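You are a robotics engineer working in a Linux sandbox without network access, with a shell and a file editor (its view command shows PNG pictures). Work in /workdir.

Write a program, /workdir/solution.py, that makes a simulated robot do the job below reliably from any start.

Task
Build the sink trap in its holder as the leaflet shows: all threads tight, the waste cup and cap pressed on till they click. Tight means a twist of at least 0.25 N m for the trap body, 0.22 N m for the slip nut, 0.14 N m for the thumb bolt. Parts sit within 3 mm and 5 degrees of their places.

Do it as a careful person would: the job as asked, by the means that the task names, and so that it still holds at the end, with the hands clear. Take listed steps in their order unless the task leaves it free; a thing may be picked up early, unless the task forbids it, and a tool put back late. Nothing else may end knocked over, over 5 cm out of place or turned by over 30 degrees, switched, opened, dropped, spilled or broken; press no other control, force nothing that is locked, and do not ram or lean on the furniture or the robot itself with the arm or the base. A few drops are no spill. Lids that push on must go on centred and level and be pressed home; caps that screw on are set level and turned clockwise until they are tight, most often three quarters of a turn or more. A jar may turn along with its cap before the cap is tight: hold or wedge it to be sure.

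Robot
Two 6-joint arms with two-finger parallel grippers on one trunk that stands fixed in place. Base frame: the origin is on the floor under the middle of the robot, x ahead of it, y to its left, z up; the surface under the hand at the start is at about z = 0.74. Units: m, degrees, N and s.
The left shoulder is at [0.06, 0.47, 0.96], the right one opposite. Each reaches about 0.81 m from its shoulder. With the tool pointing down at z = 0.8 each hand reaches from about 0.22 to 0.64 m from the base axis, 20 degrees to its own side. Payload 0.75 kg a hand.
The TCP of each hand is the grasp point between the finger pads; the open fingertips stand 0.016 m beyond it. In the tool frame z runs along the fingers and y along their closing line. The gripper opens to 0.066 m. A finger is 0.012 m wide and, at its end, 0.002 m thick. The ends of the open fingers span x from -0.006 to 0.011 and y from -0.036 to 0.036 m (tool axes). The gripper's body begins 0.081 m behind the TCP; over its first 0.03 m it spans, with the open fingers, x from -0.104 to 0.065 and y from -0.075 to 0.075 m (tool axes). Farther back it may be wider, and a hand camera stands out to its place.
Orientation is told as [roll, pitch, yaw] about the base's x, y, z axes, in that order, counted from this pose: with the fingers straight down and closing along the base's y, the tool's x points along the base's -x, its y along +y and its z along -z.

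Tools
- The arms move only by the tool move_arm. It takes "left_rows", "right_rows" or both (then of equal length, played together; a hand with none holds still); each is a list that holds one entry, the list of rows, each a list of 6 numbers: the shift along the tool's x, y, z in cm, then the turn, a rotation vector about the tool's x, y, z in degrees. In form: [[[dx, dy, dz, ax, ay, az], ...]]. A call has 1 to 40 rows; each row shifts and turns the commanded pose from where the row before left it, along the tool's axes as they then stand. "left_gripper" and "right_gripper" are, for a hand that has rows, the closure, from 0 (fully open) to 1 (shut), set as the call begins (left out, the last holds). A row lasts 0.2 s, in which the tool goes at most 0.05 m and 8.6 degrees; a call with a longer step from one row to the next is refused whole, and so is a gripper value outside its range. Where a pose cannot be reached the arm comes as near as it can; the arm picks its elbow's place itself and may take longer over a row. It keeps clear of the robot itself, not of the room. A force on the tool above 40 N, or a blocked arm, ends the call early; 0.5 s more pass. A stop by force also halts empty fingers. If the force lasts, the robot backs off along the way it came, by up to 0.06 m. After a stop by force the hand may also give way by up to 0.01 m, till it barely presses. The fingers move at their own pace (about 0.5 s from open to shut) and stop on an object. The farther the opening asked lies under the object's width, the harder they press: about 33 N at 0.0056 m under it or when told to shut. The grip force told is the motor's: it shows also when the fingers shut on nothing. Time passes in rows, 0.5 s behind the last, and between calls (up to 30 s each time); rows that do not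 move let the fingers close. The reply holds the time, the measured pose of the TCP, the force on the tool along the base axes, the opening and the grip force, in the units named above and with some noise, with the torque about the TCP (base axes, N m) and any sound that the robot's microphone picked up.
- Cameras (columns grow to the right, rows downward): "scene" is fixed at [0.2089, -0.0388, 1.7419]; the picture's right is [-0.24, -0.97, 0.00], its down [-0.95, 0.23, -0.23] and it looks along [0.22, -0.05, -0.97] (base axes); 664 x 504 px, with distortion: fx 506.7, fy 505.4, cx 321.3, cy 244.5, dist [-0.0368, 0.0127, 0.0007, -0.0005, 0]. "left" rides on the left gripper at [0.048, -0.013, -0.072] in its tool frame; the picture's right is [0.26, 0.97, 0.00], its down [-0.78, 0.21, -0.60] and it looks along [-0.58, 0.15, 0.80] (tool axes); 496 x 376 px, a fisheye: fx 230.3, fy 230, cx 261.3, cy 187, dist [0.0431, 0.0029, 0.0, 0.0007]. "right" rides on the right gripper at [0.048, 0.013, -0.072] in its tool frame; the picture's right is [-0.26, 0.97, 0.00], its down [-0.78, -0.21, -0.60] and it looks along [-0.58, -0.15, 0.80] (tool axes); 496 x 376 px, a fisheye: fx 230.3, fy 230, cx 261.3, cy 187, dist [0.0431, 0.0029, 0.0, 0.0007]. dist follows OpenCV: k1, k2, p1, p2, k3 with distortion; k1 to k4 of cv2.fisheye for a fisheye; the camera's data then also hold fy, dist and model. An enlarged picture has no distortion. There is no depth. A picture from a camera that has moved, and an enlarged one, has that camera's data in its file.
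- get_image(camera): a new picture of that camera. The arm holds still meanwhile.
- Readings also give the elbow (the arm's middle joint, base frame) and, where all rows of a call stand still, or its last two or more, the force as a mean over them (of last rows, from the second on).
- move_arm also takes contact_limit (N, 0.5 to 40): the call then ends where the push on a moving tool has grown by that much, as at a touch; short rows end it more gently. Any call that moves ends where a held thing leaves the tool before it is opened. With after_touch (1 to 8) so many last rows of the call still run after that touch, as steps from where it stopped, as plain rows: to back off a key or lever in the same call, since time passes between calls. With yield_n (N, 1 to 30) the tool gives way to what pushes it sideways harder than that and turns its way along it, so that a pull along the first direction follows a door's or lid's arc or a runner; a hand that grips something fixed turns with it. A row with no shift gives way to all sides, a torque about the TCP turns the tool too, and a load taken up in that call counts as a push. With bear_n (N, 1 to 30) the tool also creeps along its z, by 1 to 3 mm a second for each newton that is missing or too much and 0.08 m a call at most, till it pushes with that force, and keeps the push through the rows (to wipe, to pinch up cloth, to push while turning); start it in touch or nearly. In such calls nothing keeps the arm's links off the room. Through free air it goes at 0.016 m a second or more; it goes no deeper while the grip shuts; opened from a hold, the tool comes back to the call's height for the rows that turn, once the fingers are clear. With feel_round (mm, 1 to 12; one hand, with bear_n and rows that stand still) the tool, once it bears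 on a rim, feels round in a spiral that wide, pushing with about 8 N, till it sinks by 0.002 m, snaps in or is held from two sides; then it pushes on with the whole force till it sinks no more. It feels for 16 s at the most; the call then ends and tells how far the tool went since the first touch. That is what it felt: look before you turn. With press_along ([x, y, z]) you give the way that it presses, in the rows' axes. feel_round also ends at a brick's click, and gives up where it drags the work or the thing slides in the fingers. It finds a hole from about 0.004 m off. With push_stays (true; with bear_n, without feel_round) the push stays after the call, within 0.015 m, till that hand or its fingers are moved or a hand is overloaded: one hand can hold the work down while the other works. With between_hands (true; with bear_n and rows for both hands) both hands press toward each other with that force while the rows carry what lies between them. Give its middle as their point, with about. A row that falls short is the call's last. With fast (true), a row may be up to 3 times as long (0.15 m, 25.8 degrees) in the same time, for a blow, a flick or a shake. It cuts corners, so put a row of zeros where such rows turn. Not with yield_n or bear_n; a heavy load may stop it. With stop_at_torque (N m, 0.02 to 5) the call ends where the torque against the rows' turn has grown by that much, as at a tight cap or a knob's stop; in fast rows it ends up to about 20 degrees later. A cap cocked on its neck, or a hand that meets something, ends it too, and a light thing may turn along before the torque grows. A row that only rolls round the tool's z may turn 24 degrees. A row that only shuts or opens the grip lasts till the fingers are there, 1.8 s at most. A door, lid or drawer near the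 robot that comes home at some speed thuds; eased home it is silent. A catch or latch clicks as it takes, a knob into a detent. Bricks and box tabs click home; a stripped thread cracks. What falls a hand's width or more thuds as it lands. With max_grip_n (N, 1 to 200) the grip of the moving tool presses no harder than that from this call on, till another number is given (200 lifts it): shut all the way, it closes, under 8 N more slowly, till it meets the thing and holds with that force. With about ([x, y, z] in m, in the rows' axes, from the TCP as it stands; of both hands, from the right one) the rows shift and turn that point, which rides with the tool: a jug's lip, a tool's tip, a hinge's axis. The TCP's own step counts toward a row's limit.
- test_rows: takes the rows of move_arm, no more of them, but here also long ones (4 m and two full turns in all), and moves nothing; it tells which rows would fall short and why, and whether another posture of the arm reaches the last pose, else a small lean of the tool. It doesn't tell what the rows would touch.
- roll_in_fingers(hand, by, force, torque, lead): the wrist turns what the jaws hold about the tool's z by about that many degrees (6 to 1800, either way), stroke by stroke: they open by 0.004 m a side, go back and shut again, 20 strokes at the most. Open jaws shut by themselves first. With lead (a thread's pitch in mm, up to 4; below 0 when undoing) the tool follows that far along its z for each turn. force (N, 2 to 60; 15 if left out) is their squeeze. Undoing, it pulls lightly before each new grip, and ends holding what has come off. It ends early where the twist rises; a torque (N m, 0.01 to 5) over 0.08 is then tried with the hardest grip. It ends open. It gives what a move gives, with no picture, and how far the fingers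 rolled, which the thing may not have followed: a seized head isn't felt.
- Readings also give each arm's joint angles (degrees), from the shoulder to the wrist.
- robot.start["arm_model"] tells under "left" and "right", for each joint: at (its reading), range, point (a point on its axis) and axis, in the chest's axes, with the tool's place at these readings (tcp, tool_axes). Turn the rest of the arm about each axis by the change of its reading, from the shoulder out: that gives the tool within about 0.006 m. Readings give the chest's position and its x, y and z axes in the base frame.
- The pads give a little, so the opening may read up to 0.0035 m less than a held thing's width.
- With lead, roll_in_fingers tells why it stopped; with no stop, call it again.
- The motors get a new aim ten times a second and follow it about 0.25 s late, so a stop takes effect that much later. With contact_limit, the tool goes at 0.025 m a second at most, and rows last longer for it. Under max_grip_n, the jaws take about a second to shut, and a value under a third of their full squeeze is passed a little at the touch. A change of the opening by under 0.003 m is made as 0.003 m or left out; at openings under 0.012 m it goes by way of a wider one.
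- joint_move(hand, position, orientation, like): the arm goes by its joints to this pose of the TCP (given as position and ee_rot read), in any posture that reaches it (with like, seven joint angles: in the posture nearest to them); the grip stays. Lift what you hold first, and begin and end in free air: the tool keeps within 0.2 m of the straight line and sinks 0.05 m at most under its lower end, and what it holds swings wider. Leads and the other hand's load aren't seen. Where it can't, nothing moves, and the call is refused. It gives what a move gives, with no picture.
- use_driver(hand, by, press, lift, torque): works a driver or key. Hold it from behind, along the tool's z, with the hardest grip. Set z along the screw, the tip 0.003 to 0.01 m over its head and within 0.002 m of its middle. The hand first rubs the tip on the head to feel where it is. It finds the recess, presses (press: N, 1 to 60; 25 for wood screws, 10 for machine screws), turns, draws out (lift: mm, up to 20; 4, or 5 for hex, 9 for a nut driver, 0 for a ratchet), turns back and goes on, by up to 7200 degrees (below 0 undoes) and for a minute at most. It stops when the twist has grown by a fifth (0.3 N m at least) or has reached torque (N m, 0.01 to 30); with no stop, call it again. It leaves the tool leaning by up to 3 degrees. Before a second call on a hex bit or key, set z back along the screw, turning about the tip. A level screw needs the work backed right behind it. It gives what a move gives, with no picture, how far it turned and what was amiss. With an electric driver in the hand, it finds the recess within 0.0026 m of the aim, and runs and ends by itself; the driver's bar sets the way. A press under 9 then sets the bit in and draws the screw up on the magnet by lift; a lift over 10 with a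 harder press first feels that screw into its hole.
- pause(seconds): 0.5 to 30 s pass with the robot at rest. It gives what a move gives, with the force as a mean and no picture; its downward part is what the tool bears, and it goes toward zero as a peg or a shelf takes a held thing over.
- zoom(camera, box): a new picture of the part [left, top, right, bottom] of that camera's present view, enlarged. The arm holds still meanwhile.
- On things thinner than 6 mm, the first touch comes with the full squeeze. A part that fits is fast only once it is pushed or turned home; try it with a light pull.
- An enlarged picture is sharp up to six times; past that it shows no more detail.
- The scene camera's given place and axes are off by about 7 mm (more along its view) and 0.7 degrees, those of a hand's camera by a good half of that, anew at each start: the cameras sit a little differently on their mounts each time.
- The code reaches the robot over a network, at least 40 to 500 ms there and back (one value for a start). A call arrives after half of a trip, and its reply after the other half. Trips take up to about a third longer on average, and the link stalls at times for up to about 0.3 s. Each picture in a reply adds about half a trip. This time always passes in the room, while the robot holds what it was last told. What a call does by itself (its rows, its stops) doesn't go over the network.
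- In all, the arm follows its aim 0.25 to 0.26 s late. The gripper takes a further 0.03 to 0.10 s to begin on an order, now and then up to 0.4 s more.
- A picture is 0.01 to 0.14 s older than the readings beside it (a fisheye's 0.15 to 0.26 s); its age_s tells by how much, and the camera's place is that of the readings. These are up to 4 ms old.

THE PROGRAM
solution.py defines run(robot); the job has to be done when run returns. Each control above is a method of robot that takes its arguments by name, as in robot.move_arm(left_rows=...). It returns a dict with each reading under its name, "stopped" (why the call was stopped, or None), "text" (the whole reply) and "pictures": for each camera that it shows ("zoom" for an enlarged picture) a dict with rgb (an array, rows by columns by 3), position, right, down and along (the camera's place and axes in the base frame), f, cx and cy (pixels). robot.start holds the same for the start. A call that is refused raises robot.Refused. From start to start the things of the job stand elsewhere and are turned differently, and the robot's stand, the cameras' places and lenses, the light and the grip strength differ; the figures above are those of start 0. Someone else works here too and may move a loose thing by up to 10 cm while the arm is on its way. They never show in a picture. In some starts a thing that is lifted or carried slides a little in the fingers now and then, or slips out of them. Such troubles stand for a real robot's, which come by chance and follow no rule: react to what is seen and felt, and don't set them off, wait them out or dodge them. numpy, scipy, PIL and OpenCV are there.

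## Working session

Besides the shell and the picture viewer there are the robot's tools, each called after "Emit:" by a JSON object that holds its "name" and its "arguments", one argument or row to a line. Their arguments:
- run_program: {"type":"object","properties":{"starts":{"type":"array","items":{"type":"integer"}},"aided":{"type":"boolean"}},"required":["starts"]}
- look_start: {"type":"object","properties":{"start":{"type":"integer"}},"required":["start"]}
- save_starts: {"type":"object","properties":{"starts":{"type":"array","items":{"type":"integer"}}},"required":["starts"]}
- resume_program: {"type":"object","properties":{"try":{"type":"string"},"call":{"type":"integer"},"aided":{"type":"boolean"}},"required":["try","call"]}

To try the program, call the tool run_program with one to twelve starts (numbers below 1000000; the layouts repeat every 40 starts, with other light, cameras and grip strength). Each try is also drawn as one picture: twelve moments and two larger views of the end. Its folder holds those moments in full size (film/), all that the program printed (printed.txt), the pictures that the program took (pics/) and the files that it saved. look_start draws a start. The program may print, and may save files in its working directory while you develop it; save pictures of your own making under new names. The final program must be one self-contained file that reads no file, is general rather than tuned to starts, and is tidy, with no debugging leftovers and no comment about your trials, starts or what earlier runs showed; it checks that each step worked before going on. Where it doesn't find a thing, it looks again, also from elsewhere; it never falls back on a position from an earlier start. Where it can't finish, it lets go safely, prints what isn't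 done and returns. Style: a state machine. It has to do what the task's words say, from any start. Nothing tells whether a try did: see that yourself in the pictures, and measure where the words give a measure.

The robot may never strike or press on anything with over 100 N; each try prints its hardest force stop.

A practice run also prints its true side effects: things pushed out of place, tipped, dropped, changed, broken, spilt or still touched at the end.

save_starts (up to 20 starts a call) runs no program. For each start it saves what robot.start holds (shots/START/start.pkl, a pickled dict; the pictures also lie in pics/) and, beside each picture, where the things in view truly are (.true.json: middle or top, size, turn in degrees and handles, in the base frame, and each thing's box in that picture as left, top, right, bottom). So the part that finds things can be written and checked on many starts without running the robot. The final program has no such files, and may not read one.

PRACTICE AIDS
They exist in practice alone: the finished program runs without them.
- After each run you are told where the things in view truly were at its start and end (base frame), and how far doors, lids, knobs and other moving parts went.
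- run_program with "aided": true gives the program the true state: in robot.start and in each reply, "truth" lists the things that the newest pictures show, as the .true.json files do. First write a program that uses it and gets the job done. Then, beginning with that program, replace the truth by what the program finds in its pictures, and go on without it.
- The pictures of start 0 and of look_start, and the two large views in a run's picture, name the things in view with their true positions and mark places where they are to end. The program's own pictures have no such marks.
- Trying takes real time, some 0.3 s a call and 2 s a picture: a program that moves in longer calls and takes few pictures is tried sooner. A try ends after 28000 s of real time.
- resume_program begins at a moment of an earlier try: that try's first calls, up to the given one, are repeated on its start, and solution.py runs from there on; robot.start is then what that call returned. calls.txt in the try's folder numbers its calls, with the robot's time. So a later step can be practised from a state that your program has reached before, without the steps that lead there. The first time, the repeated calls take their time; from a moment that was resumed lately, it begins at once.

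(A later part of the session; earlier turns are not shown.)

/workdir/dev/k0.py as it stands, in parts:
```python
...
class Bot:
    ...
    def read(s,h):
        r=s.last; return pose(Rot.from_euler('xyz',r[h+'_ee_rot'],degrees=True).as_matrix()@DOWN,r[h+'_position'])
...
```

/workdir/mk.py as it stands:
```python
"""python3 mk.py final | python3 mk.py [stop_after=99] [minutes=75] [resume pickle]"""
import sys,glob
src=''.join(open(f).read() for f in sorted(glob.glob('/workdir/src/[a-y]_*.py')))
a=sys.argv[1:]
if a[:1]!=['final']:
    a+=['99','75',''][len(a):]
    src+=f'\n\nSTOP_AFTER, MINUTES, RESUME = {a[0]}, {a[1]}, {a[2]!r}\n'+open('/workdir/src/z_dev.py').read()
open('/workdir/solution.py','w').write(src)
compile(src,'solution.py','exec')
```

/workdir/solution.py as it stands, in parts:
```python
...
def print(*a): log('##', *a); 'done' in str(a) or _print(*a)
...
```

```bash
cd /workdir; pgrep -fa handfind; cat /tmp/a.txt | tail -8; cat > test/lint.py <<'EOF'
import ast,builtins,symtable,sys,re
src=open('/workdir/solution.py').read(); top=symtable.symtable(src,'s','exec')
defined={s.get_name() for s in top.get_symbols() if s.is_assigned() or s.is_imported() or s.is_namespace()}
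used=set()
def walk(t):
    for s in t.get_symbols():
        if s.is_global() and s.is_referenced():
            used.add(s.get_name())
            if s.get_name() not in defined and not hasattr(builtins,s.get_name()): print('undefined',s.get_name(),'in',t.get_name())
        elif t.get_type()=='function' and s.is_local() and not s.is_referenced() and not s.get_name().startswith(('_','.')) and s.get_name()!='self' and not any(s.get_name() in [x.get_name() for x in c.get_symbols() if x.is_free()] for c in t.get_children()): print('unused local',s.get_name(),'in',t.get_name())
    for c in t.get_children(): walk(c)
walk(top)
print('unused globals',sorted(defined-used-{'run'}))
tree=ast.parse(src); attrs={n.attr for n in ast.walk(tree) if isinstance(n,ast.Attribute)}
print('unused methods',[f'{c.name}.{f.name}' for c in tree.body if isinstance(c,ast.ClassDef) for f in c.body if isinstance(f,ast.FunctionDef) and f.name not in attrs and not f.name.startswith('__')])
known={f.name for c in ast.walk(tree) if isinstance(c,ast.ClassDef) for f in c.body if isinstance(f,ast.FunctionDef)}|{n.attr for n in ast.walk(tree) if isinstance(n,ast.Attribute) and isinstance(n.ctx,ast.Store)}|{f.target.id for c in ast.walk(tree) if isinstance(c,ast.ClassDef) for f in c.body if isinstance(f,ast.AnnAssign)}
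import numpy as np,cv2
ext=set(dir(np))|set(dir(cv2))|set(dir(np.ndarray))|set(dir(dict))|set(dir(list))|set(dir(str))|set(dir(np.linalg))|set(dir(np.random))|set(dir(np.random.Generator))|{'outer','Refused','start','error'}
print('unknown attrs',sorted(attrs-known-ext))
for i,l in enumerate(src.split('\n'),1):
    if len(l)>120: print('long',i,len(l))
EOF
python3 mk.py final; python3 test/lint.py; python3 mk.py 99 95
```

```text
7634 timeout 400 python3 test/handfind.py 033_start7
033_start7 3 sediment cup 1s 0.3mm 0deg
033_start7 4 sediment cup 1s 0.4mm 0deg
033_start7 10 lower sealing ring 1s 0.0mm 0deg
033_start7 17 trap body 33s 0.1mm 0deg
033_start7 18 trap body 39s 0.7mm 0deg
033_start7 19 trap body 35s 0.2mm 0deg
unused local moments in gravity_torques
unused local z in distance
unused local radial in distance
unused local strength in edge_map
unused local things in quality
unused local but in obstacles
unused local but in axis
unused local part in take_from_trap
unused local area in find_parts
unused local blockers in find_parts
unused local any_way in find_parts
unused local view in best_rival
unused local blockers in best_rival
unused local cheapest in put_down
unused local height in put_down
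unused local pose in holding
unused local costs in sweep
unused local aimed in viewpoint
unused local elsewhere in unplaced
unused globals []
unused methods []
unknown attrs []
```

```bash
sleep 45; cat /tmp/a.txt | tail -8; ps -o etime,time,rss,cmd -p 7638; pkill -f handfind
```

```text
033_start7 3 sediment cup 1s 0.3mm 0deg
033_start7 4 sediment cup 1s 0.4mm 0deg
033_start7 10 lower sealing ring 1s 0.0mm 0deg
033_start7 17 trap body 33s 0.1mm 0deg
033_start7 18 trap body 39s 0.7mm 0deg
033_start7 19 trap body 35s 0.2mm 0deg
033_start7 23 trap body 80s 3.7mm 1deg
    ELAPSED     TIME   RSS CMD
```

Emit:
{"name": "run_program", "arguments": {
  "starts": [0,4,14,26,2,19,5,15,31,3,9,33],
  "aided": true
}}

```text
start 0: the program ran to its end; ended at 1540 s after 777 calls; force stops 0; side effects: none; picture: runs/034_start0/film.png
truly, at the start (base frame, m): sediment cup middle [0.553, 0.01, 0.776], turned -90.0 degrees; sealing ring middle [0.458, 0.01, 0.757], turned -90.0 degrees; dip tube middle [0.344, -0.081, 0.795], turned 86.0 degrees; red washer middle [0.345, -0.011, 0.751], turned -49.0 degrees; sealing ring middle [0.458, -0.24, 0.757], turned -90.0 degrees; waste strainer middle [0.533, -0.368, 0.756], turned 129.0 degrees; trap body middle [0.526, 0.102, 0.776], turned 51.0 degrees; slip nut middle [0.34, -0.161, 0.758], turned 0.0 degrees; waste cup middle [0.553, -0.24, 0.768], turned -90.0 degrees; thumb bolt middle [0.318, 0.16, 0.75], turned 129.0 degrees; waste cap middle [0.363, -0.291, 0.755], turned 10.0 degrees; blue work board middle [0.468, -0.115, 0.751], turned -90.0 degrees; trap holder middle [0.503, -0.115, 0.762], turned -90.0 degrees
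truly, at the end (base frame, m): sediment cup middle [0.503, -0.115, 0.786], turned 180.0 degrees; sealing ring middle [0.503, -0.114, 0.804], turned -51.0 degrees; dip tube middle [0.504, -0.115, 0.886], turned 54.0 degrees; red washer middle [0.504, -0.115, 0.877], turned -161.0 degrees; sealing ring middle [0.504, -0.115, 0.959], turned -15.0 degrees; waste strainer middle [0.504, -0.115, 0.955], turned 128.0 degrees; trap body middle [0.488, -0.114, 0.84], turned -94.0 degrees; slip nut middle [0.503, -0.115, 0.875], turned -107.0 degrees; waste cup middle [0.504, -0.115, 0.94], turned 150.0 degrees; thumb bolt middle [0.504, -0.115, 0.958], turned -93.0 degrees; waste cap middle [0.504, -0.115, 0.977], turned 64.0 degrees
trap body: it is not where it was
trap body: it is not seen to sit right
The sink trap is built.

start 4: the program ran to its end; ended at 1881 s after 976 calls; force stops 0; side effects: none; picture: runs/034_start4/film.png
truly, at the start (base frame, m): sediment cup middle [0.553, 0.11, 0.776], turned -90.0 degrees; sealing ring middle [0.458, 0.11, 0.757], turned -90.0 degrees; dip tube middle [0.338, 0.184, 0.795], turned -66.0 degrees; red washer middle [0.377, 0.082, 0.751], turned 8.0 degrees; sealing ring middle [0.458, -0.14, 0.757], turned -90.0 degrees; waste strainer middle [0.554, -0.291, 0.754], turned 92.0 degrees; trap body middle [0.538, 0.205, 0.782], turned -90.0 degrees; slip nut middle [0.324, -0.06, 0.757], turned -32.0 degrees; waste cup middle [0.553, -0.14, 0.768], turned -90.0 degrees; thumb bolt middle [0.402, -0.028, 0.758], turned 80.0 degrees; waste cap middle [0.372, -0.243, 0.755], turned -166.0 degrees; blue work board middle [0.468, -0.015, 0.751], turned -90.0 degrees; trap holder middle [0.503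, -0.015, 0.762], turned -90.0 degrees
truly, at the end (base frame, m): sediment cup middle [0.504, -0.014, 0.786], turned 180.0 degrees; sealing ring middle [0.504, -0.015, 0.804], turned -149.0 degrees; dip tube middle [0.504, -0.014, 0.886], turned -159.0 degrees; red washer middle [0.504, -0.014, 0.877], turned 14.0 degrees; sealing ring middle [0.505, -0.014, 0.959], turned 21.0 degrees; waste strainer middle [0.505, -0.014, 0.955], turned -179.0 degrees; trap body middle [0.489, -0.015, 0.84], turned -87.0 degrees; slip nut middle [0.504, -0.014, 0.875], turned -106.0 degrees; waste cup middle [0.504, -0.014, 0.94], turned -135.0 degrees; thumb bolt middle [0.504, -0.014, 0.958], turned -117.0 degrees; waste cap middle [0.504, -0.014, 0.977], turned 148.0 degrees
upper sealing ring: it is not seen to sit right
The sink trap is built.

start 14: the program ran to its end; ended at 1377 s after 756 calls; force stops 9, the hardest at 44 N; side effects: none; picture: runs/034_start14/film.png
truly, at the start (base frame, m): sediment cup middle [0.553, 0.01, 0.776], turned -90.0 degrees; sealing ring middle [0.458, 0.01, 0.757], turned -90.0 degrees; dip tube middle [0.357, 0.217, 0.756], turned 179.0 degrees; red washer middle [0.407, 0.09, 0.751], turned -84.0 degrees; sealing ring middle [0.458, -0.24, 0.757], turned -90.0 degrees; waste strainer middle [0.57, -0.366, 0.756], turned -33.0 degrees; trap body middle [0.562, 0.137, 0.776], turned 127.0 degrees; slip nut middle [0.361, -0.237, 0.758], turned 75.0 degrees; waste cup middle [0.553, -0.24, 0.768], turned -90.0 degrees; thumb bolt middle [0.435, 0.153, 0.758], turned 36.0 degrees; waste cap middle [0.366, -0.391, 0.752], turned -180.0 degrees; blue work board middle [0.468, -0.115, 0.751], turned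 -90.0 degrees; trap holder middle [0.503, -0.115, 0.762], turned -90.0 degrees
truly, at the end (base frame, m): sediment cup middle [0.504, -0.116, 0.786], turned 180.0 degrees; sealing ring middle [0.504, -0.115, 0.804], turned -14.0 degrees; dip tube middle [0.505, -0.116, 0.886], turned 85.0 degrees; red washer middle [0.504, -0.116, 0.877], turned -170.0 degrees; sealing ring middle [0.458, -0.24, 0.757], turned -90.0 degrees; waste strainer middle [0.57, -0.366, 0.756], turned -33.0 degrees; trap body middle [0.489, -0.116, 0.84], turned -89.0 degrees; slip nut middle [0.504, -0.116, 0.875], turned -21.0 degrees; waste cup middle [0.505, -0.116, 0.939], turned 153.0 degrees; thumb bolt middle [0.436, 0.153, 0.758], turned 35.0 degrees; waste cap middle [0.366, -0.391, 0.752], turned 180.0 degrees
trap body: it is not where it was
dip tube: the left arm was stopped: stopped in row 5 (left hand): the held thing left the tool; the commanded pose is now the measured one
waste cup: the right arm was stopped: stopped in row 6 (right hand): the force on the tool passed its limit at 42 N (the readings are from after the stop); the commanded pose is now the measured one
waste cup: it does not click
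waste cup: the right arm was stopped: stopped in row 4 (right hand): the force on the tool passed its limit at 42 N (the readings are from after the stop); the commanded pose is now the measured one
waste cup: the right arm was stopped: stopped in row 4 (right hand): the force on the tool passed its limit at 44 N (the readings are from after the stop); the commanded pose is now the measured one
waste cup: the right arm was stopped: stopped in row 4 (right hand): the force on the tool passed its limit at 44 N (the readings are from after the stop); the commanded pose is now the measured one
waste cup: the right arm was stopped: stopped in row 4 (right hand): the force on the tool passed its limit at 41 N (the readings are from after the stop); the commanded pose is now the measured one
waste cup: the right arm was stopped: stopped in row 4 (right hand): the force on the tool passed its limit at 43 N (the readings are from after the stop); the commanded pose is now the measured one
waste cup: the right arm was stopped: stopped in row 5 (right hand): the force on the tool passed its limit at 42 N (the readings are from after the stop); the commanded pose is now the measured one
waste cup: the right arm was stopped: stopped in row 4 (right hand): the force on the tool passed its limit at 42 N (the readings are from after the stop); the commanded pose is now the measured one
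waste cup: the right arm was stopped: stopped in row 4 (right hand): the force on the tool passed its limit at 43 N (the readings are from after the stop); the commanded pose is now the measured one

start 26: the program ran to its end; ended at 1474 s after 834 calls; force stops 0; side effects: none; picture: runs/034_start26/film.png
truly, at the start (base frame, m): sediment cup middle [0.589, 0.154, 0.776], turned 176.0 degrees; sealing ring middle [0.508, 0.16, 0.757], turned -90.0 degrees; dip tube middle [0.422, 0.041, 0.795], turned 12.0 degrees; red washer middle [0.445, 0.228, 0.751], turned -153.0 degrees; sealing ring middle [0.508, -0.09, 0.757], turned -90.0 degrees; waste strainer middle [0.666, -0.243, 0.753], turned -160.0 degrees; trap body middle [0.588, 0.255, 0.782], turned -90.0 degrees; slip nut middle [0.369, -0.142, 0.756], turned -142.0 degrees; waste cup middle [0.611, -0.144, 0.768], turned 71.0 degrees; thumb bolt middle [0.515, -0.204, 0.758], turned 3.0 degrees; waste cap middle [0.408, -0.222, 0.755], turned -103.0 degrees; blue work board middle [0.518, 0.035, 0.751], turned -90.0 degrees; trap holder middle [0.553, 0.035, 0.762], turned -90.0 degrees
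truly, at the end (base frame, m): sediment cup middle [0.554, 0.035, 0.786], turned 180.0 degrees; sealing ring middle [0.554, 0.034, 0.804], turned -135.0 degrees; dip tube middle [0.554, 0.035, 0.886], turned 56.0 degrees; red washer middle [0.554, 0.035, 0.877], turned -107.0 degrees; sealing ring middle [0.553, 0.035, 0.959], turned -60.0 degrees; waste strainer middle [0.553, 0.034, 0.955], turned -88.0 degrees; trap body middle [0.539, 0.035, 0.84], turned -87.0 degrees; slip nut middle [0.554, 0.035, 0.875], turned -105.0 degrees; waste cup middle [0.554, 0.035, 0.94], turned 47.0 degrees; thumb bolt middle [0.554, 0.035, 0.958], turned -143.0 degrees; waste cap middle [0.554, 0.035, 0.977], turned -174.0 degrees
The sink trap is built.

start 2: the program ran to its end; ended at 1473 s after 816 calls; force stops 0; side effects: none; picture: runs/034_start2/film.png
truly, at the start (base frame, m): sediment cup middle [0.603, 0.11, 0.776], turned -90.0 degrees; sealing ring middle [0.508, 0.11, 0.757], turned -90.0 degrees; dip tube middle [0.396, 0.191, 0.795], turned 28.0 degrees; red washer middle [0.394, -0.062, 0.751], turned 34.0 degrees; sealing ring middle [0.508, -0.14, 0.757], turned -90.0 degrees; waste strainer middle [0.599, -0.272, 0.756], turned 28.0 degrees; trap body middle [0.588, 0.205, 0.782], turned -90.0 degrees; slip nut middle [0.405, 0.048, 0.758], turned -118.0 degrees; waste cup middle [0.603, -0.14, 0.768], turned -90.0 degrees; thumb bolt middle [0.381, -0.158, 0.758], turned 16.0 degrees; waste cap middle [0.369, -0.27, 0.753], turned -83.0 degrees; blue work board middle [0.518, -0.015, 0.751], turned -90.0 degrees; trap holder middle [0.553, -0.015, 0.762], turned -90.0 degrees
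truly, at the end (base frame, m): sediment cup middle [0.536, -0.024, 0.786], turned -179.0 degrees; sealing ring middle [0.536, -0.023, 0.804], turned -165.0 degrees; dip tube middle [0.536, -0.024, 0.886], turned 125.0 degrees; red washer middle [0.537, -0.024, 0.877], turned 28.0 degrees; sealing ring middle [0.535, -0.023, 0.959], turned 23.0 degrees; waste strainer middle [0.586, -0.281, 0.756], turned 29.0 degrees; trap body middle [0.521, -0.025, 0.84], turned -87.0 degrees; slip nut middle [0.536, -0.024, 0.875], turned -65.0 degrees; waste cup middle [0.536, -0.024, 0.94], turned -112.0 degrees; thumb bolt middle [0.376, -0.167, 0.758], turned 17.0 degrees; waste cap middle [0.354, -0.281, 0.752], turned -90.0 degrees
trap body: the left arm was stopped: stopped in row 1 (left hand): the held thing left the tool; the commanded pose is now the measured one
red washer: the fingers closed to 12 mm on it
upper sealing ring: it is not seen to sit right
upper sealing ring: it is not seen to sit right
upper sealing ring: the fingers closed to 4 mm on it
upper sealing ring: the fingers closed to 6 mm on it
upper sealing ring: the fingers closed to 4 mm on it
upper sealing ring: the fingers closed to 5 mm on it
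upper sealing ring: the fingers closed to 5 mm on it
upper sealing ring: the fingers closed to 0 mm on it
upper sealing ring: the fingers closed to 5 mm on it
upper sealing ring: the fingers closed to 6 mm on it

start 19: the program ran to its end; ended at 1692 s after 724 calls; force stops 9, the hardest at 44 N; side effects: none; picture: runs/034_start19/film.png
truly, at the start (base frame, m): sediment cup middle [0.553, 0.01, 0.776], turned -90.0 degrees; sealing ring middle [0.458, 0.01, 0.757], turned -90.0 degrees; dip tube middle [0.386, 0.22, 0.756], turned -92.0 degrees; red washer middle [0.314, -0.026, 0.748], turned -54.0 degrees; sealing ring middle [0.458, -0.24, 0.757], turned -90.0 degrees; waste strainer middle [0.515, -0.333, 0.756], turned 119.0 degrees; trap body middle [0.525, 0.13, 0.776], turned -135.0 degrees; slip nut middle [0.379, -0.11, 0.758], turned -14.0 degrees; waste cup middle [0.553, -0.24, 0.768], turned -90.0 degrees; thumb bolt middle [0.313, -0.155, 0.75], turned -110.0 degrees; waste cap middle [0.378, -0.302, 0.755], turned 127.0 degrees; blue work board middle [0.468, -0.115, 0.751], turned -90.0 degrees; trap holder middle [0.503, -0.115, 0.762], turned -90.0 degrees
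truly, at the end (base frame, m): sediment cup middle [0.504, -0.115, 0.786], turned 180.0 degrees; sealing ring middle [0.504, -0.114, 0.804], turned -4.0 degrees; dip tube middle [0.505, -0.115, 0.886], turned -84.0 degrees; red washer middle [0.504, -0.115, 0.877], turned -154.0 degrees; sealing ring middle [0.459, -0.24, 0.757], turned -90.0 degrees; waste strainer middle [0.516, -0.333, 0.756], turned 119.0 degrees; trap body middle [0.489, -0.113, 0.84], turned -96.0 degrees; slip nut middle [0.504, -0.115, 0.875], turned 105.0 degrees; waste cup middle [0.504, -0.115, 0.939], turned 156.0 degrees; thumb bolt middle [0.313, -0.154, 0.75], turned -109.0 degrees; waste cap middle [0.379, -0.302, 0.755], turned 127.0 degrees
waste cup: it does not click
waste cup: the right arm was stopped: stopped in row 4 (right hand): the force on the tool passed its limit at 42 N (the readings are from after the stop); the commanded pose is now the measured one
waste cup: the right arm was stopped: stopped in row 5 (right hand): the force on the tool passed its limit at 42 N (the readings are from after the stop); the commanded pose is now the measured one
waste cup: the right arm was stopped: stopped in row 4 (right hand): the force on the tool passed its limit at 42 N (the readings are from after the stop); the commanded pose is now the measured one
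waste cup: the right arm was stopped: stopped in row 4 (right hand): the force on the tool passed its limit at 42 N (the readings are from after the stop); the commanded pose is now the measured one
waste cup: the right arm was stopped: stopped in row 4 (right hand): the force on the tool passed its limit at 42 N (the readings are from after the stop); the commanded pose is now the measured one
waste cup: the right arm was stopped: stopped in row 4 (right hand): the force on the tool passed its limit at 43 N (the readings are from after the stop); the commanded pose is now the measured one
waste cup: the right arm was stopped: stopped in row 4 (right hand): the force on the tool passed its limit at 44 N (the readings are from after the stop); the commanded pose is now the measured one
waste cup: the right arm was stopped: stopped in row 5 (right hand): the force on the tool passed its limit at 43 N (the readings are from after the stop); the commanded pose is now the measured one
waste cup: the right arm was stopped: stopped in row 4 (right hand): the force on the tool passed its limit at 44 N (the readings are from after the stop); the commanded pose is now the measured one

start 5: the program ran to its end; ended at 1670 s after 798 calls; force stops 0; side effects: none; picture: runs/034_start5/film.png
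truly, at the start (base frame, m): sediment cup middle [0.553, 0.11, 0.776], turned -90.0 degrees; sealing ring middle [0.458, 0.11, 0.757], turned -90.0 degrees; dip tube middle [0.459, 0.206, 0.795], turned 100.0 degrees; red washer middle [0.332, 0.241, 0.749], turned 121.0 degrees; sealing ring middle [0.458, -0.14, 0.757], turned -90.0 degrees; waste strainer middle [0.542, -0.261, 0.756], turned -112.0 degrees; trap body middle [0.628, 0.263, 0.768], turned 17.0 degrees; slip nut middle [0.313, -0.171, 0.755], turned -21.0 degrees; waste cup middle [0.568, -0.138, 0.768], turned 134.0 degrees; thumb bolt middle [0.431, 0.265, 0.75], turned 29.0 degrees; waste cap middle [0.384, -0.092, 0.755], turned -15.0 degrees; blue work board middle [0.468, -0.015, 0.751], turned -90.0 degrees; trap holder middle [0.503, -0.015, 0.762], turned -90.0 degrees
truly, at the end (base frame, m): sediment cup middle [0.503, -0.016, 0.786], turned 180.0 degrees; sealing ring middle [0.503, -0.016, 0.804], turned 170.0 degrees; dip tube middle [0.504, -0.016, 0.886], turned 174.0 degrees; red washer middle [0.503, -0.016, 0.877], turned -57.0 degrees; sealing ring middle [0.503, -0.016, 0.959], turned -15.0 degrees; waste strainer middle [0.503, -0.017, 0.955], turned -42.0 degrees; trap body middle [0.506, -0.001, 0.84], turned 171.0 degrees; slip nut middle [0.503, -0.016, 0.875], turned -92.0 degrees; waste cup middle [0.504, -0.016, 0.94], turned 95.0 degrees; thumb bolt middle [0.504, -0.016, 0.958], turned 0.0 degrees; waste cap middle [0.504, -0.016, 0.977], turned -111.0 degrees
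The sink trap is built.

start 15: the program ran to its end; ended at 1738 s after 776 calls; force stops 0; side effects: none; picture: runs/034_start15/film.png
truly, at the start (base frame, m): sediment cup middle [0.503, 0.06, 0.776], turned -90.0 degrees; sealing ring middle [0.408, 0.06, 0.757], turned -90.0 degrees; dip tube middle [0.375, 0.169, 0.795], turned 75.0 degrees; red washer middle [0.288, 0.127, 0.751], turned -78.0 degrees; sealing ring middle [0.408, -0.19, 0.757], turned -90.0 degrees; waste strainer middle [0.518, -0.296, 0.756], turned -113.0 degrees; trap body middle [0.49, 0.183, 0.773], turned -140.0 degrees; slip nut middle [0.329, 0.034, 0.758], turned 76.0 degrees; waste cup middle [0.528, -0.193, 0.768], turned 3.0 degrees; thumb bolt middle [0.278, -0.207, 0.758], turned -53.0 degrees; waste cap middle [0.426, -0.311, 0.755], turned 13.0 degrees; blue work board middle [0.418, -0.065, 0.751], turned -90.0 degrees; trap holder middle [0.453, -0.065, 0.762], turned -90.0 degrees
truly, at the end (base frame, m): sediment cup middle [0.453, -0.064, 0.786], turned 180.0 degrees; sealing ring middle [0.453, -0.064, 0.804], turned -129.0 degrees; dip tube middle [0.453, -0.065, 0.886], turned -24.0 degrees; red washer middle [0.454, -0.064, 0.877], turned -113.0 degrees; sealing ring middle [0.453, -0.065, 0.959], turned -55.0 degrees; waste strainer middle [0.453, -0.065, 0.955], turned -93.0 degrees; trap body middle [0.438, -0.065, 0.84], turned -89.0 degrees; slip nut middle [0.453, -0.064, 0.875], turned 73.0 degrees; waste cup middle [0.453, -0.065, 0.94], turned -92.0 degrees; thumb bolt middle [0.453, -0.065, 0.958], turned -148.0 degrees; waste cap middle [0.453, -0.065, 0.977], turned 79.0 degrees
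The sink trap is built.

start 31: the program ran to its end; ended at 278 s after 138 calls; force stops 0; side effects: none; picture: runs/034_start31/film.png
truly, at the start (base frame, m): sediment cup middle [0.586, 0.018, 0.776], turned 94.0 degrees; sealing ring middle [0.508, 0.01, 0.757], turned -90.0 degrees; dip tube middle [0.403, 0.124, 0.795], turned -16.0 degrees; red washer middle [0.503, 0.113, 0.751], turned -142.0 degrees; sealing ring middle [0.508, -0.24, 0.757], turned -90.0 degrees; waste strainer middle [0.596, -0.36, 0.756], turned 166.0 degrees; trap body middle [0.594, 0.164, 0.774], turned 90.0 degrees; slip nut middle [0.395, -0.135, 0.758], turned -107.0 degrees; waste cup middle [0.603, -0.24, 0.768], turned -90.0 degrees; thumb bolt middle [0.515, -0.371, 0.758], turned 23.0 degrees; waste cap middle [0.44, -0.249, 0.755], turned -11.0 degrees; blue work board middle [0.518, -0.115, 0.751], turned -90.0 degrees; trap holder middle [0.553, -0.115, 0.762], turned -90.0 degrees
truly, at the end (base frame, m): sediment cup middle [0.553, -0.115, 0.786], turned 0.0 degrees; sealing ring middle [0.553, -0.114, 0.804], turned -31.0 degrees; dip tube middle [0.403, 0.124, 0.795], turned -16.0 degrees; red washer middle [0.503, 0.113, 0.751], turned -142.0 degrees; sealing ring middle [0.508, -0.24, 0.757], turned -90.0 degrees; waste strainer middle [0.596, -0.36, 0.756], turned 166.0 degrees; trap body middle [0.594, 0.164, 0.774], turned 90.0 degrees; slip nut middle [0.395, -0.135, 0.758], turned -107.0 degrees; waste cup middle [0.603, -0.24, 0.768], turned -90.0 degrees; thumb bolt middle [0.515, -0.371, 0.758], turned 23.0 degrees; waste cap middle [0.44, -0.249, 0.755], turned -11.0 degrees
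trap body: no hand can take it from where it lies
trap body: no hand can take it from where it lies
trap body: no hand can take it from where it lies
trap body: no hand can take it from where it lies
trap body: no hand can take it from where it lies
trap body: no hand can take it from where it lies
trap body: no hand can take it from where it lies
trap body: no hand can take it from where it lies
trap body: no hand can take it from where it lies
trap body: no hand can take it from where it lies

start 3: the program ran to its end; ended at 1641 s after 808 calls; force stops 0; side effects: none; picture: runs/034_start3/film.png
truly, at the start (base frame, m): sediment cup middle [0.553, 0.06, 0.776], turned -90.0 degrees; sealing ring middle [0.458, 0.06, 0.757], turned -90.0 degrees; dip tube middle [0.441, 0.171, 0.795], turned 176.0 degrees; red washer middle [0.316, 0.168, 0.748], turned 48.0 degrees; sealing ring middle [0.458, -0.19, 0.757], turned -90.0 degrees; waste strainer middle [0.533, -0.312, 0.756], turned 176.0 degrees; trap body middle [0.538, 0.155, 0.782], turned -90.0 degrees; slip nut middle [0.317, -0.054, 0.756], turned -147.0 degrees; waste cup middle [0.553, -0.19, 0.768], turned -90.0 degrees; thumb bolt middle [0.384, 0.206, 0.756], turned 74.0 degrees; waste cap middle [0.339, -0.203, 0.755], turned 50.0 degrees; blue work board middle [0.468, -0.065, 0.751], turned -90.0 degrees; trap holder middle [0.503, -0.065, 0.762], turned -90.0 degrees
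truly, at the end (base frame, m): sediment cup middle [0.504, -0.064, 0.786], turned 180.0 degrees; sealing ring middle [0.504, -0.063, 0.804], turned -125.0 degrees; dip tube middle [0.504, -0.064, 0.886], turned -118.0 degrees; red washer middle [0.504, -0.064, 0.877], turned -41.0 degrees; sealing ring middle [0.504, -0.065, 0.959], turned -42.0 degrees; waste strainer middle [0.504, -0.064, 0.955], turned 129.0 degrees; trap body middle [0.489, -0.065, 0.84], turned -87.0 degrees; slip nut middle [0.504, -0.064, 0.875], turned 129.0 degrees; waste cup middle [0.504, -0.064, 0.94], turned -164.0 degrees; thumb bolt middle [0.504, -0.064, 0.958], turned -135.0 degrees; waste cap middle [0.504, -0.064, 0.977], turned 116.0 degrees
The sink trap is built.

start 9: the program ran to its end; ended at 1861 s after 935 calls; force stops 0; side effects: none; picture: runs/034_start9/film.png
truly, at the start (base frame, m): sediment cup middle [0.503, 0.06, 0.776], turned -90.0 degrees; sealing ring middle [0.408, 0.06, 0.757], turned -90.0 degrees; dip tube middle [0.303, -0.026, 0.795], turned 100.0 degrees; red washer middle [0.318, 0.065, 0.751], turned -90.0 degrees; sealing ring middle [0.408, -0.19, 0.757], turned -90.0 degrees; waste strainer middle [0.502, -0.3, 0.756], turned -139.0 degrees; trap body middle [0.49, 0.188, 0.776], turned 67.0 degrees; slip nut middle [0.294, 0.145, 0.758], turned -89.0 degrees; waste cup middle [0.503, -0.19, 0.768], turned -90.0 degrees; thumb bolt middle [0.285, -0.108, 0.758], turned 4.0 degrees; waste cap middle [0.418, -0.293, 0.755], turned 47.0 degrees; trap holder middle [0.453, -0.065, 0.762], turned -90.0 degrees; blue work board middle [0.418, -0.065, 0.751], turned -90.0 degrees; sink trap leaflet middle [0.691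, -0.108, 0.873], turned -94.0 degrees
truly, at the end (base frame, m): sediment cup middle [0.454, -0.065, 0.786], turned 180.0 degrees; sealing ring middle [0.453, -0.065, 0.804], turned -150.0 degrees; dip tube middle [0.454, -0.066, 0.886], turned 86.0 degrees; red washer middle [0.455, -0.065, 0.877], turned -178.0 degrees; sealing ring middle [0.454, -0.066, 0.959], turned -1.0 degrees; waste strainer middle [0.454, -0.066, 0.955], turned 155.0 degrees; trap body middle [0.439, -0.064, 0.84], turned -94.0 degrees; slip nut middle [0.454, -0.065, 0.875], turned -172.0 degrees; waste cup middle [0.454, -0.066, 0.94], turned -77.0 degrees; thumb bolt middle [0.454, -0.066, 0.958], turned -106.0 degrees; waste cap middle [0.454, -0.066, 0.977], turned -40.0 degrees
waste cup: it is not where it was
thumb bolt: it does not go in
The sink trap is built.

start 33: the program ran to its end; ended at 1522 s after 826 calls; force stops 0; side effects: none; picture: runs/034_start33/film.png
truly, at the start (base frame, m): sediment cup middle [0.635, 0.243, 0.772], turned -99.0 degrees; sealing ring middle [0.458, 0.11, 0.757], turned -90.0 degrees; dip tube middle [0.351, 0.123, 0.795], turned -146.0 degrees; red washer middle [0.323, -0.199, 0.75], turned 112.0 degrees; sealing ring middle [0.458, -0.14, 0.757], turned -90.0 degrees; waste strainer middle [0.553, -0.23, 0.756], turned -90.0 degrees; trap body middle [0.565, 0.152, 0.776], turned -167.0 degrees; slip nut middle [0.319, -0.069, 0.756], turned -159.0 degrees; waste cup middle [0.553, -0.14, 0.768], turned -90.0 degrees; thumb bolt middle [0.335, 0.179, 0.758], turned 32.0 degrees; waste cap middle [0.443, -0.217, 0.755], turned 131.0 degrees; blue work board middle [0.468, -0.015, 0.751], turned -90.0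 degrees; trap holder middle [0.503, -0.015, 0.762], turned -90.0 degrees
truly, at the end (base frame, m): sediment cup middle [0.503, -0.016, 0.786], turned -90.0 degrees; sealing ring middle [0.504, -0.017, 0.804], turned -56.0 degrees; dip tube middle [0.503, -0.016, 0.886], turned -156.0 degrees; red washer middle [0.503, -0.016, 0.877], turned -18.0 degrees; sealing ring middle [0.504, -0.016, 0.959], turned -8.0 degrees; waste strainer middle [0.503, -0.016, 0.955], turned 5.0 degrees; trap body middle [0.488, -0.016, 0.84], turned -87.0 degrees; slip nut middle [0.503, -0.016, 0.875], turned 116.0 degrees; waste cup middle [0.503, -0.016, 0.94], turned -129.0 degrees; thumb bolt middle [0.503, -0.016, 0.958], turned 137.0 degrees; waste cap middle [0.503, -0.016, 0.977], turned 74.0 degrees
The sink trap is built.
```

```bash
cd /workdir; for d in runs/034_*; do echo $d $(grep END $d/out.txt) $(grep -h SOUND $d/out.txt | cut -c10- | tr -d '\n' | cut -c1-200); done; for s in 14 19; do echo == $s; sed -n '/^insert \[waste cup/,$p' runs/034_start$s/out.txt | grep -v travel | cut -c1-200 | head -60; done
```

```text
runs/034_start0 END 1540.4 real 4283 447 ['heard: snap']773 ['heard: snap']
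runs/034_start14 END 1377.2 real 3255
runs/034_start15 END 1738.0 real 4737 418 ['heard: snap']772 ['heard: snap']
runs/034_start19 END 1691.5 real 3756
runs/034_start2 END 1473.1 real 3357 564 ['heard: snap']
runs/034_start26 END 1473.8 real 4331 400 ['heard: snap']830 ['heard: snap']
runs/034_start3 END 1641.2 real 4558 452 ['heard: snap']804 ['heard: snap']
runs/034_start31 END 277.9 real 794
runs/034_start33 END 1522.4 real 4605 498 ['heard: snap']822 ['heard: snap']
runs/034_start4 END 1881.3 real 5120 459 ['heard: snap']972 ['heard: snap']
runs/034_start5 END 1670.2 real 4704 459 ['heard: snap']794 ['heard: snap']
runs/034_start9 END 1861.2 real 5095 447 ['heard: snap']931 ['heard: snap']
== 14
insert [waste cup] call 450 t911.9 real 2257 cpu 129
  look73 r q0.83 st0.81 d0.2° [ 1.1  0.3  0.2] top err[-0.8  0.2  0.1] tilt 0/0 0.2s
   load73 q0.83 w55.5 [-0.2  0.6  0.1] [-0.7  0.2  1.2] err[-0.5 -0.4 -0. ] tilt 1/1
    glide#454 z231.7 [ 0.6 -0.8  4.5] 0.7° F[ 0.3 -1.5 -0.3]
    glide#455 z225.8 [-0.1 -0.5 -1.5] 0.7° F[-1.7 -1.8 -1.9]
  look74 r q0.83 st0.80 d0.1° [-0.   0.1 -0. ] top err[-0.8  0.2  0.3] tilt 0/0 0.2s
   load74 q0.84 w55.5 [-0.1  0.   0.1] [ 0.1  0.1 -0.1] err[-0.8 -0.1  0.1] tilt 0/1
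    glide#457 z222.4 [-0.1 -0.6  3. ] 0.6° F[ 0.   1.4 -0.6]
    glide#458 z222.4 [ 0.3 -0.   3. ] 0.4° F[-2.  -1.9 -2.1]
    glide#459 z222.4 [ 0.2 -0.   3. ] 0.4° F[-1.4 -2.2 -1.8]
  look75 r q0.82 st0.79 d0.0° [ 0.1  0.  -0. ] top err[-0.8  0.2  0.3] tilt 0/0 0.2s
   load75 q0.84 w55.5 [-0.2 -0.2 -0.3] [-0.1 -0.  -0.2] err[-0.4  0.2  0.9] tilt 0/0
    glide#461 z218.0 [ 0.4  1.  -1.2] 0.2° F[ 0.6  0.3 -1. ]
    glide#462 z217.4 [ 0.1  0.6 -1.8] 0.4° F[ 2.9  3.  -0.2]
    glide#463 z217.9 [-0.1  0.2 -1.2] 0.4° F[-1. -2. -2.]
  look76 r q0.84 st0.81 d0.0° [-0.1 -0.  -0. ] top err[-1.   0.1  0.4] tilt 0/0 0.2s
   load76 q0.84 w55.5 [-0.1 -0.1 -0.2] [-0.1 -0.   0. ] err[-0.5 -0.5  0.5] tilt 1/1
    glide#465 z210.5 [ 0.1 -1.4  0.2] 0.7° F[ 0.7 -0.2 -1. ]
    glide#466 z206.9 [-0.   0.   2.6] 0.4° F[ 0.8  0.6 -0.4]
    push#467 8 pad[ -3.4   1.  200.9] F[ 2.5  1.5  3.6] w55.5
    push#468 14 pad[ -4.5   1.2 200.1] F[ 0.8 -2.1 15.1] w55.4
    push#469 20 pad[ -5.7   0.6 199.7] F[-0.4 -3.4 20.8] w55.1
    push#470 25 pad[ -7.7   1.  197.3] F[  3.8   0.2  27.7] w55.1
    glide#472 z236.7 [-0.6  1.2 -0.2] 0.4° F[ 0.6  1.3  0.3]
inspect [waste cup] call 472 t951.3 real 2357 cpu 131
  look77 r q0.85 st0.84 d0.1° [-0.4 -0.1 -0.2] focus0.84 [-1.4  0.4 -3.4] 1° err[-1.3 -0.3  1.4] tilt 1/0 0.4s
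  sits True [ -0.6   0.4 171.7] level 175.0 tilt 0.5
press [waste cup] call 473 t951.3 real 2358 cpu 131
  look78 r q0.82 st0.80 d0.3° [ 0.7  1.3  1.7] top err[-1.6 -2.1  4.2] tilt 1/0 0.3s
    glide#476 z244.9 [-0.1  1.1 -0.2] 0.3° F[ 1.8  0.6  0.1]
  look79 r q0.80 st0.79 d0.2° [-0.2  0.3  0.1] top err[-1.4 -1.4  3.8] tilt 1/0 0.2s
    glide#478 z229.9 [ 0.9 -0.5 -2. ] 0.2° F[ 0.7  0.9 -1.1]
    glide#479 z221.5 [ 0.  -0.8 -0.8] 0.6° F[-1.5 -1.  -0.6]
    glide#480 z216.5 [ 0.1  0.7  0.2] 0.4° F[-3.2 -0.2  0.2]
    push#481 8 pad[ -3.   -1.3 216.9] F[ 0.5  1.1  7.1] w47.0
    push#482 14 pad[ -2.7  -1.  216.9] F[  0.5   0.7  16.8] w47.0
    push#483 20 pad[ -2.7  -1.4 216.7] F[  2.7   3.   26.5] w47.0
    push#484 25 pad[ -2.7  -1.  216.5] F[  2.8   1.9  33.3] w47.0
   STOP 485 move_arm ["right joints allow a turn about the tool's z of: [190.0, -150.0]", 'stops so far: 1, the hardest at 42 N', 'stopped in row 6 (right hand): the force on the tool passed its limit
## waste cup: the right arm was stopped: stopped in row 6 (right hand): the force on the tool passed its limit at 42 N (the readings are from after the stop); the commanded pose is now the measured on
recover [waste cup] call 486 t976.7 real 2418 cpu 132
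    glide#488 z273.4 [ 4.4 -1.9  1.3] 1.1° F[ 0.1  0.6 -0.3]
survey [waste cup] call 488 t980.8 real 2424 cpu 132
    waste cup MISSING
    upper sealing ring err[-0.1 -0.   0.3] tilt 0/0
    waste strainer err[ 0.1  0.1  0.5] tilt 0/0
    thumb bolt err[ 0.1  0.1 -0.5] tilt 89/89
    waste cap err[ 0.9 -1.9  2.9] tilt 0/16
plan [waste cup] call 500 t985.1 real 2445 cpu 135
inspect [waste cup] call 500 t985.1 real 2445 cpu 135
  look80 r q0.85 st0.85 d0.2° [-0.2 -0.6 -0.9] focus0.84 [-1.1 -0.1 -2.6] 2° err[-1.9  0.4  1.8] tilt 1/0 0.4s
  sits True [ -0.5   0.  172.2] level 175.0 tilt 0.7
press [waste cup] call 502 t993.8 real 2453 cpu 135
  look81 r q0.83 st0.82 d0.1° [-0.1  0.5  0.2] top err[-1.  -1.6  3.9] tilt 1/0 0.3s
    glide#505 z246.2 [ 1.2  1.6  1.4] 0.5° F[ 1.6  1.2  0.2]
  look82 r q0.82 st0.81 d0.1° [-0.3  0.1  0.3] top err[-0.9 -0.5  3.4] tilt 1/0 0.3s
    glide#507 z231.9 [ 1.4 -0.1  0.4] 0.3° F[-3.4 -2.  -1.6]
    glide#508 z224.2 [ 0.9  0.3  2.4] 0.5° F[-2.3 -0.5 -2.2]
    glide#509 z224.4 [ 1.3  0.2  2.5] 0.2° F[-3.5 -2.  -3.2]
    glide#510 z225.1 [ 2.3  0.4  3.3] 0.7° F[ 1.   0.4  0. ]
== 19
insert [waste cup] call 446 t1086.8 real 2574 cpu 119
  look72 r q0.78 st0.74 d0.4° [ 0.1  0.8  0.6] top err[-0.2  0.3 -0.1] tilt 0/0 0.5s
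   load72 q0.74 w55.8 [-0.1  0.8  0.2] [ 0.2 -0.   1. ] err[-0.6 -0.2  0.2] tilt 2/2
    glide#450 z229.6 [ 0.5 -0.9 -0.3] 0.1° F[ 0.8  1.6 -0.1]
  look73 r q0.78 st0.74 d0.0° [ 0.2 -0.2 -0.1] top err[-0.2  0.3  0.1] tilt 0/0 0.3s
   load73 q0.75 w55.8 [-0.3 -0.  -0. ] [ 0.1  0.2 -0.3] err[-0.6  0.4  0.1] tilt 0/0
    glide#452 z220.6 [-1.  -1.3 -1.3] 0.2° F[ 1.3  1.   0.8]
    glide#453 z219.2 [-1.6 -0.7 -2.8] 0.3° F[-0.3 -2.  -1.7]
    glide#454 z219.9 [-1.  -0.8 -2.1] 0.3° F[ 1.3  1.2 -1. ]
  look74 r q0.78 st0.74 d0.0° [ 0.  -0.  -0.1] top err[-0.3  0.2  0.1] tilt 0/0 0.2s
   load74 q0.75 w55.8 [ 0.1 -0.  -0. ] [-0.1 -0.1  0.3] err[-0.7  0.3  0.3] tilt 0/1
    glide#456 z219.5 [-1.2 -0.1 -2.6] 0.3° F[ 4.3  3.5  0.4]
    glide#457 z220.3 [-0.5 -0.7 -1.8] 0.2° F[ 1.6  2.6  0.3]
    glide#458 z219.9 [-1.5 -0.4 -2.2] 0.4° F[-2.4 -2.  -1.4]
  look75 r q0.78 st0.74 d0.1° [-0.1  0.   0.2] top err[-0.4  0.2  0.2] tilt 0/0 0.3s
   load75 q0.75 w55.8 [-0.1  0.  -0.1] [ 0.  -0.   0.1] err[-0.6 -0.2 -0.5] tilt 0/1
    glide#460 z221.5 [-0.5 -0.  -0.7] 0.1° F[ 0.  -1.  -1.2]
  look76 r q0.79 st0.76 d0.1° [-0.3 -0.2 -0.3] top err[-0.4  0.3  0.2] tilt 0/0 0.2s
   load76 q0.75 w55.8 [-0.1 -0.  -0.1] [-0.   0.1 -0. ] err[-1.1 -0.   0.7] tilt 0/0
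    glide#462 z221.4 [-0.2 -1.1 -0.7] 0.4° F[ 1.2  1.4  0.6]
    glide#463 z221.4 [ 0.3 -0.8 -0.8] 0.2° F[-0.2  0.5 -0.5]
    glide#464 z225.1 [ 1.4  0.3  2.9] 0.2° F[ 1.9  1.1 -0.6]
    glide#465 z221.7 [-0.4 -0.2 -0.5] 0.3° F[ 2.3  2.6  0.5]
    glide#466 z213.0 [-0.1 -0.8 -0.2] 0.2° F[ 0.9  0.3 -0.8]
    glide#467 z206.9 [-0.3 -0.2 -0.2] 0.2° F[-0.1 -0.5 -0.6]
    push#468 8 pad[ -4.    0.3 203.2] F[ 2.   2.3  6.4] w55.8
    push#469 14 pad[ -4.2  -0.4 202.7] F[  3.3   1.1  16.7] w55.7
    push#470 20 pad[ -5.2  -0.9 201.5] F[  5.9   3.5  22.7] w55.8
    push#471 25 pad[ -9.9  -0.6 195.3] F[  3.6   2.3  23.5] w55.7
    glide#473 z230.8 [-0.1  0.9 -0.8] 0.2° F[ 3.3  4.9  1.4]
inspect [waste cup] call 473 t1148.7 real 2715 cpu 124
  look77 r q0.77 st0.75 d0.1° [ 0.3  0.2  0.1] focus0.73 [-0.6  0.  -4.5] 1° err[-1.   0.3  0.2] tilt 0/0 0.4s
  sits True [ -0.7   0.  170.7] level 175.0 tilt 0.2
press [waste cup] call 474 t1148.7 real 2719 cpu 124
  look78 r q0.77 st0.73 d0.1° [ 0.4  0.2  0.7] top err[-2.5 -0.3  3.8] tilt 1/0 0.3s
    glide#477 z242.8 [-0.6 -0.7 -1.8] 0.3° F[ 2.6  1.7 -0.5]
  look79 r q0.68 st0.65 d0.0° [ 0.4 -0.1 -0.2] top err[ 0.   0.4  4.6] tilt 0/0 0.2s
    glide#479 z232.0 [-1.7 -0.5 -0.8] 0.3° F[-0.4  0.7 -1. ]
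    glide#480 z232.8 [-0.5  1.   0. ] 0.2° F[ 3.   3.1  0.9]
    glide#481 z222.6 [ 0.3 -0.3 -0.5] 0.2° F[ 1.8  1.9 -0.4]
    glide#482 z216.0 [-1.9 -1.  -1.1] 0.3° F[-2.2 -0.8 -0.1]
    push#483 8 pad[ -2.9  -0.5 216.2] F[  3.4   2.9  10.1] w46.9
    push#484 14 pad[ -3.3  -1.2 216. ] F[-1.3 -0.4 14.3] w46.9
    push#485 20 pad[ -3.4  -1.6 216. ] F[  2.6   0.8  20.8] w46.9
    push#486 25 pad[ -3.1  -1.9 215.9] F[  1.4   1.1  27.9] w46.9
    push#487 30 pad[ -2.8  -2.1 215.9] F[  5.4   3.9  36.5] w46.9
    glide#489 z231.1 [-1.8 -2.2  0. ] 0.2° F[-2.8 -1.5 -1.8]
    glide#491 z282.3 [-2.4  0.1  0.8] 0.2° F[-2.8 -1.9 -1.5]
## waste cup: it does not click
recover [waste cup] call 491 t1187.6 real 2815 cpu 125
survey [waste cup] call 491 t1187.6 real 2815 cpu 125
    waste cup MISSING
    upper sealing ring err[-0.1  0.2  0.4] tilt 0/0
    waste strainer err[ 0.2 -0.   0.5] tilt 0/0
    thumb bolt err[ 0.1 -0.5  0.9] tilt 93/91
    waste cap err[-0.1 -0.1 -0.1] tilt 0/0
plan [waste cup] call 498 t1192.5 real 2833 cpu 128
inspect [waste cup] call 498 t1192.5 real 2833 cpu 128
  look80 r q0.78 st0.77 d0.2° [-0.1  0.8  0.1] focus0.71 [-2.1 -0.3 -2.4] 1° err[-1.   0.2  2.1] tilt 1/0 0.6s
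  sits True [ -0.9  -0.1 172.4] level 175.0 tilt 0.7
```

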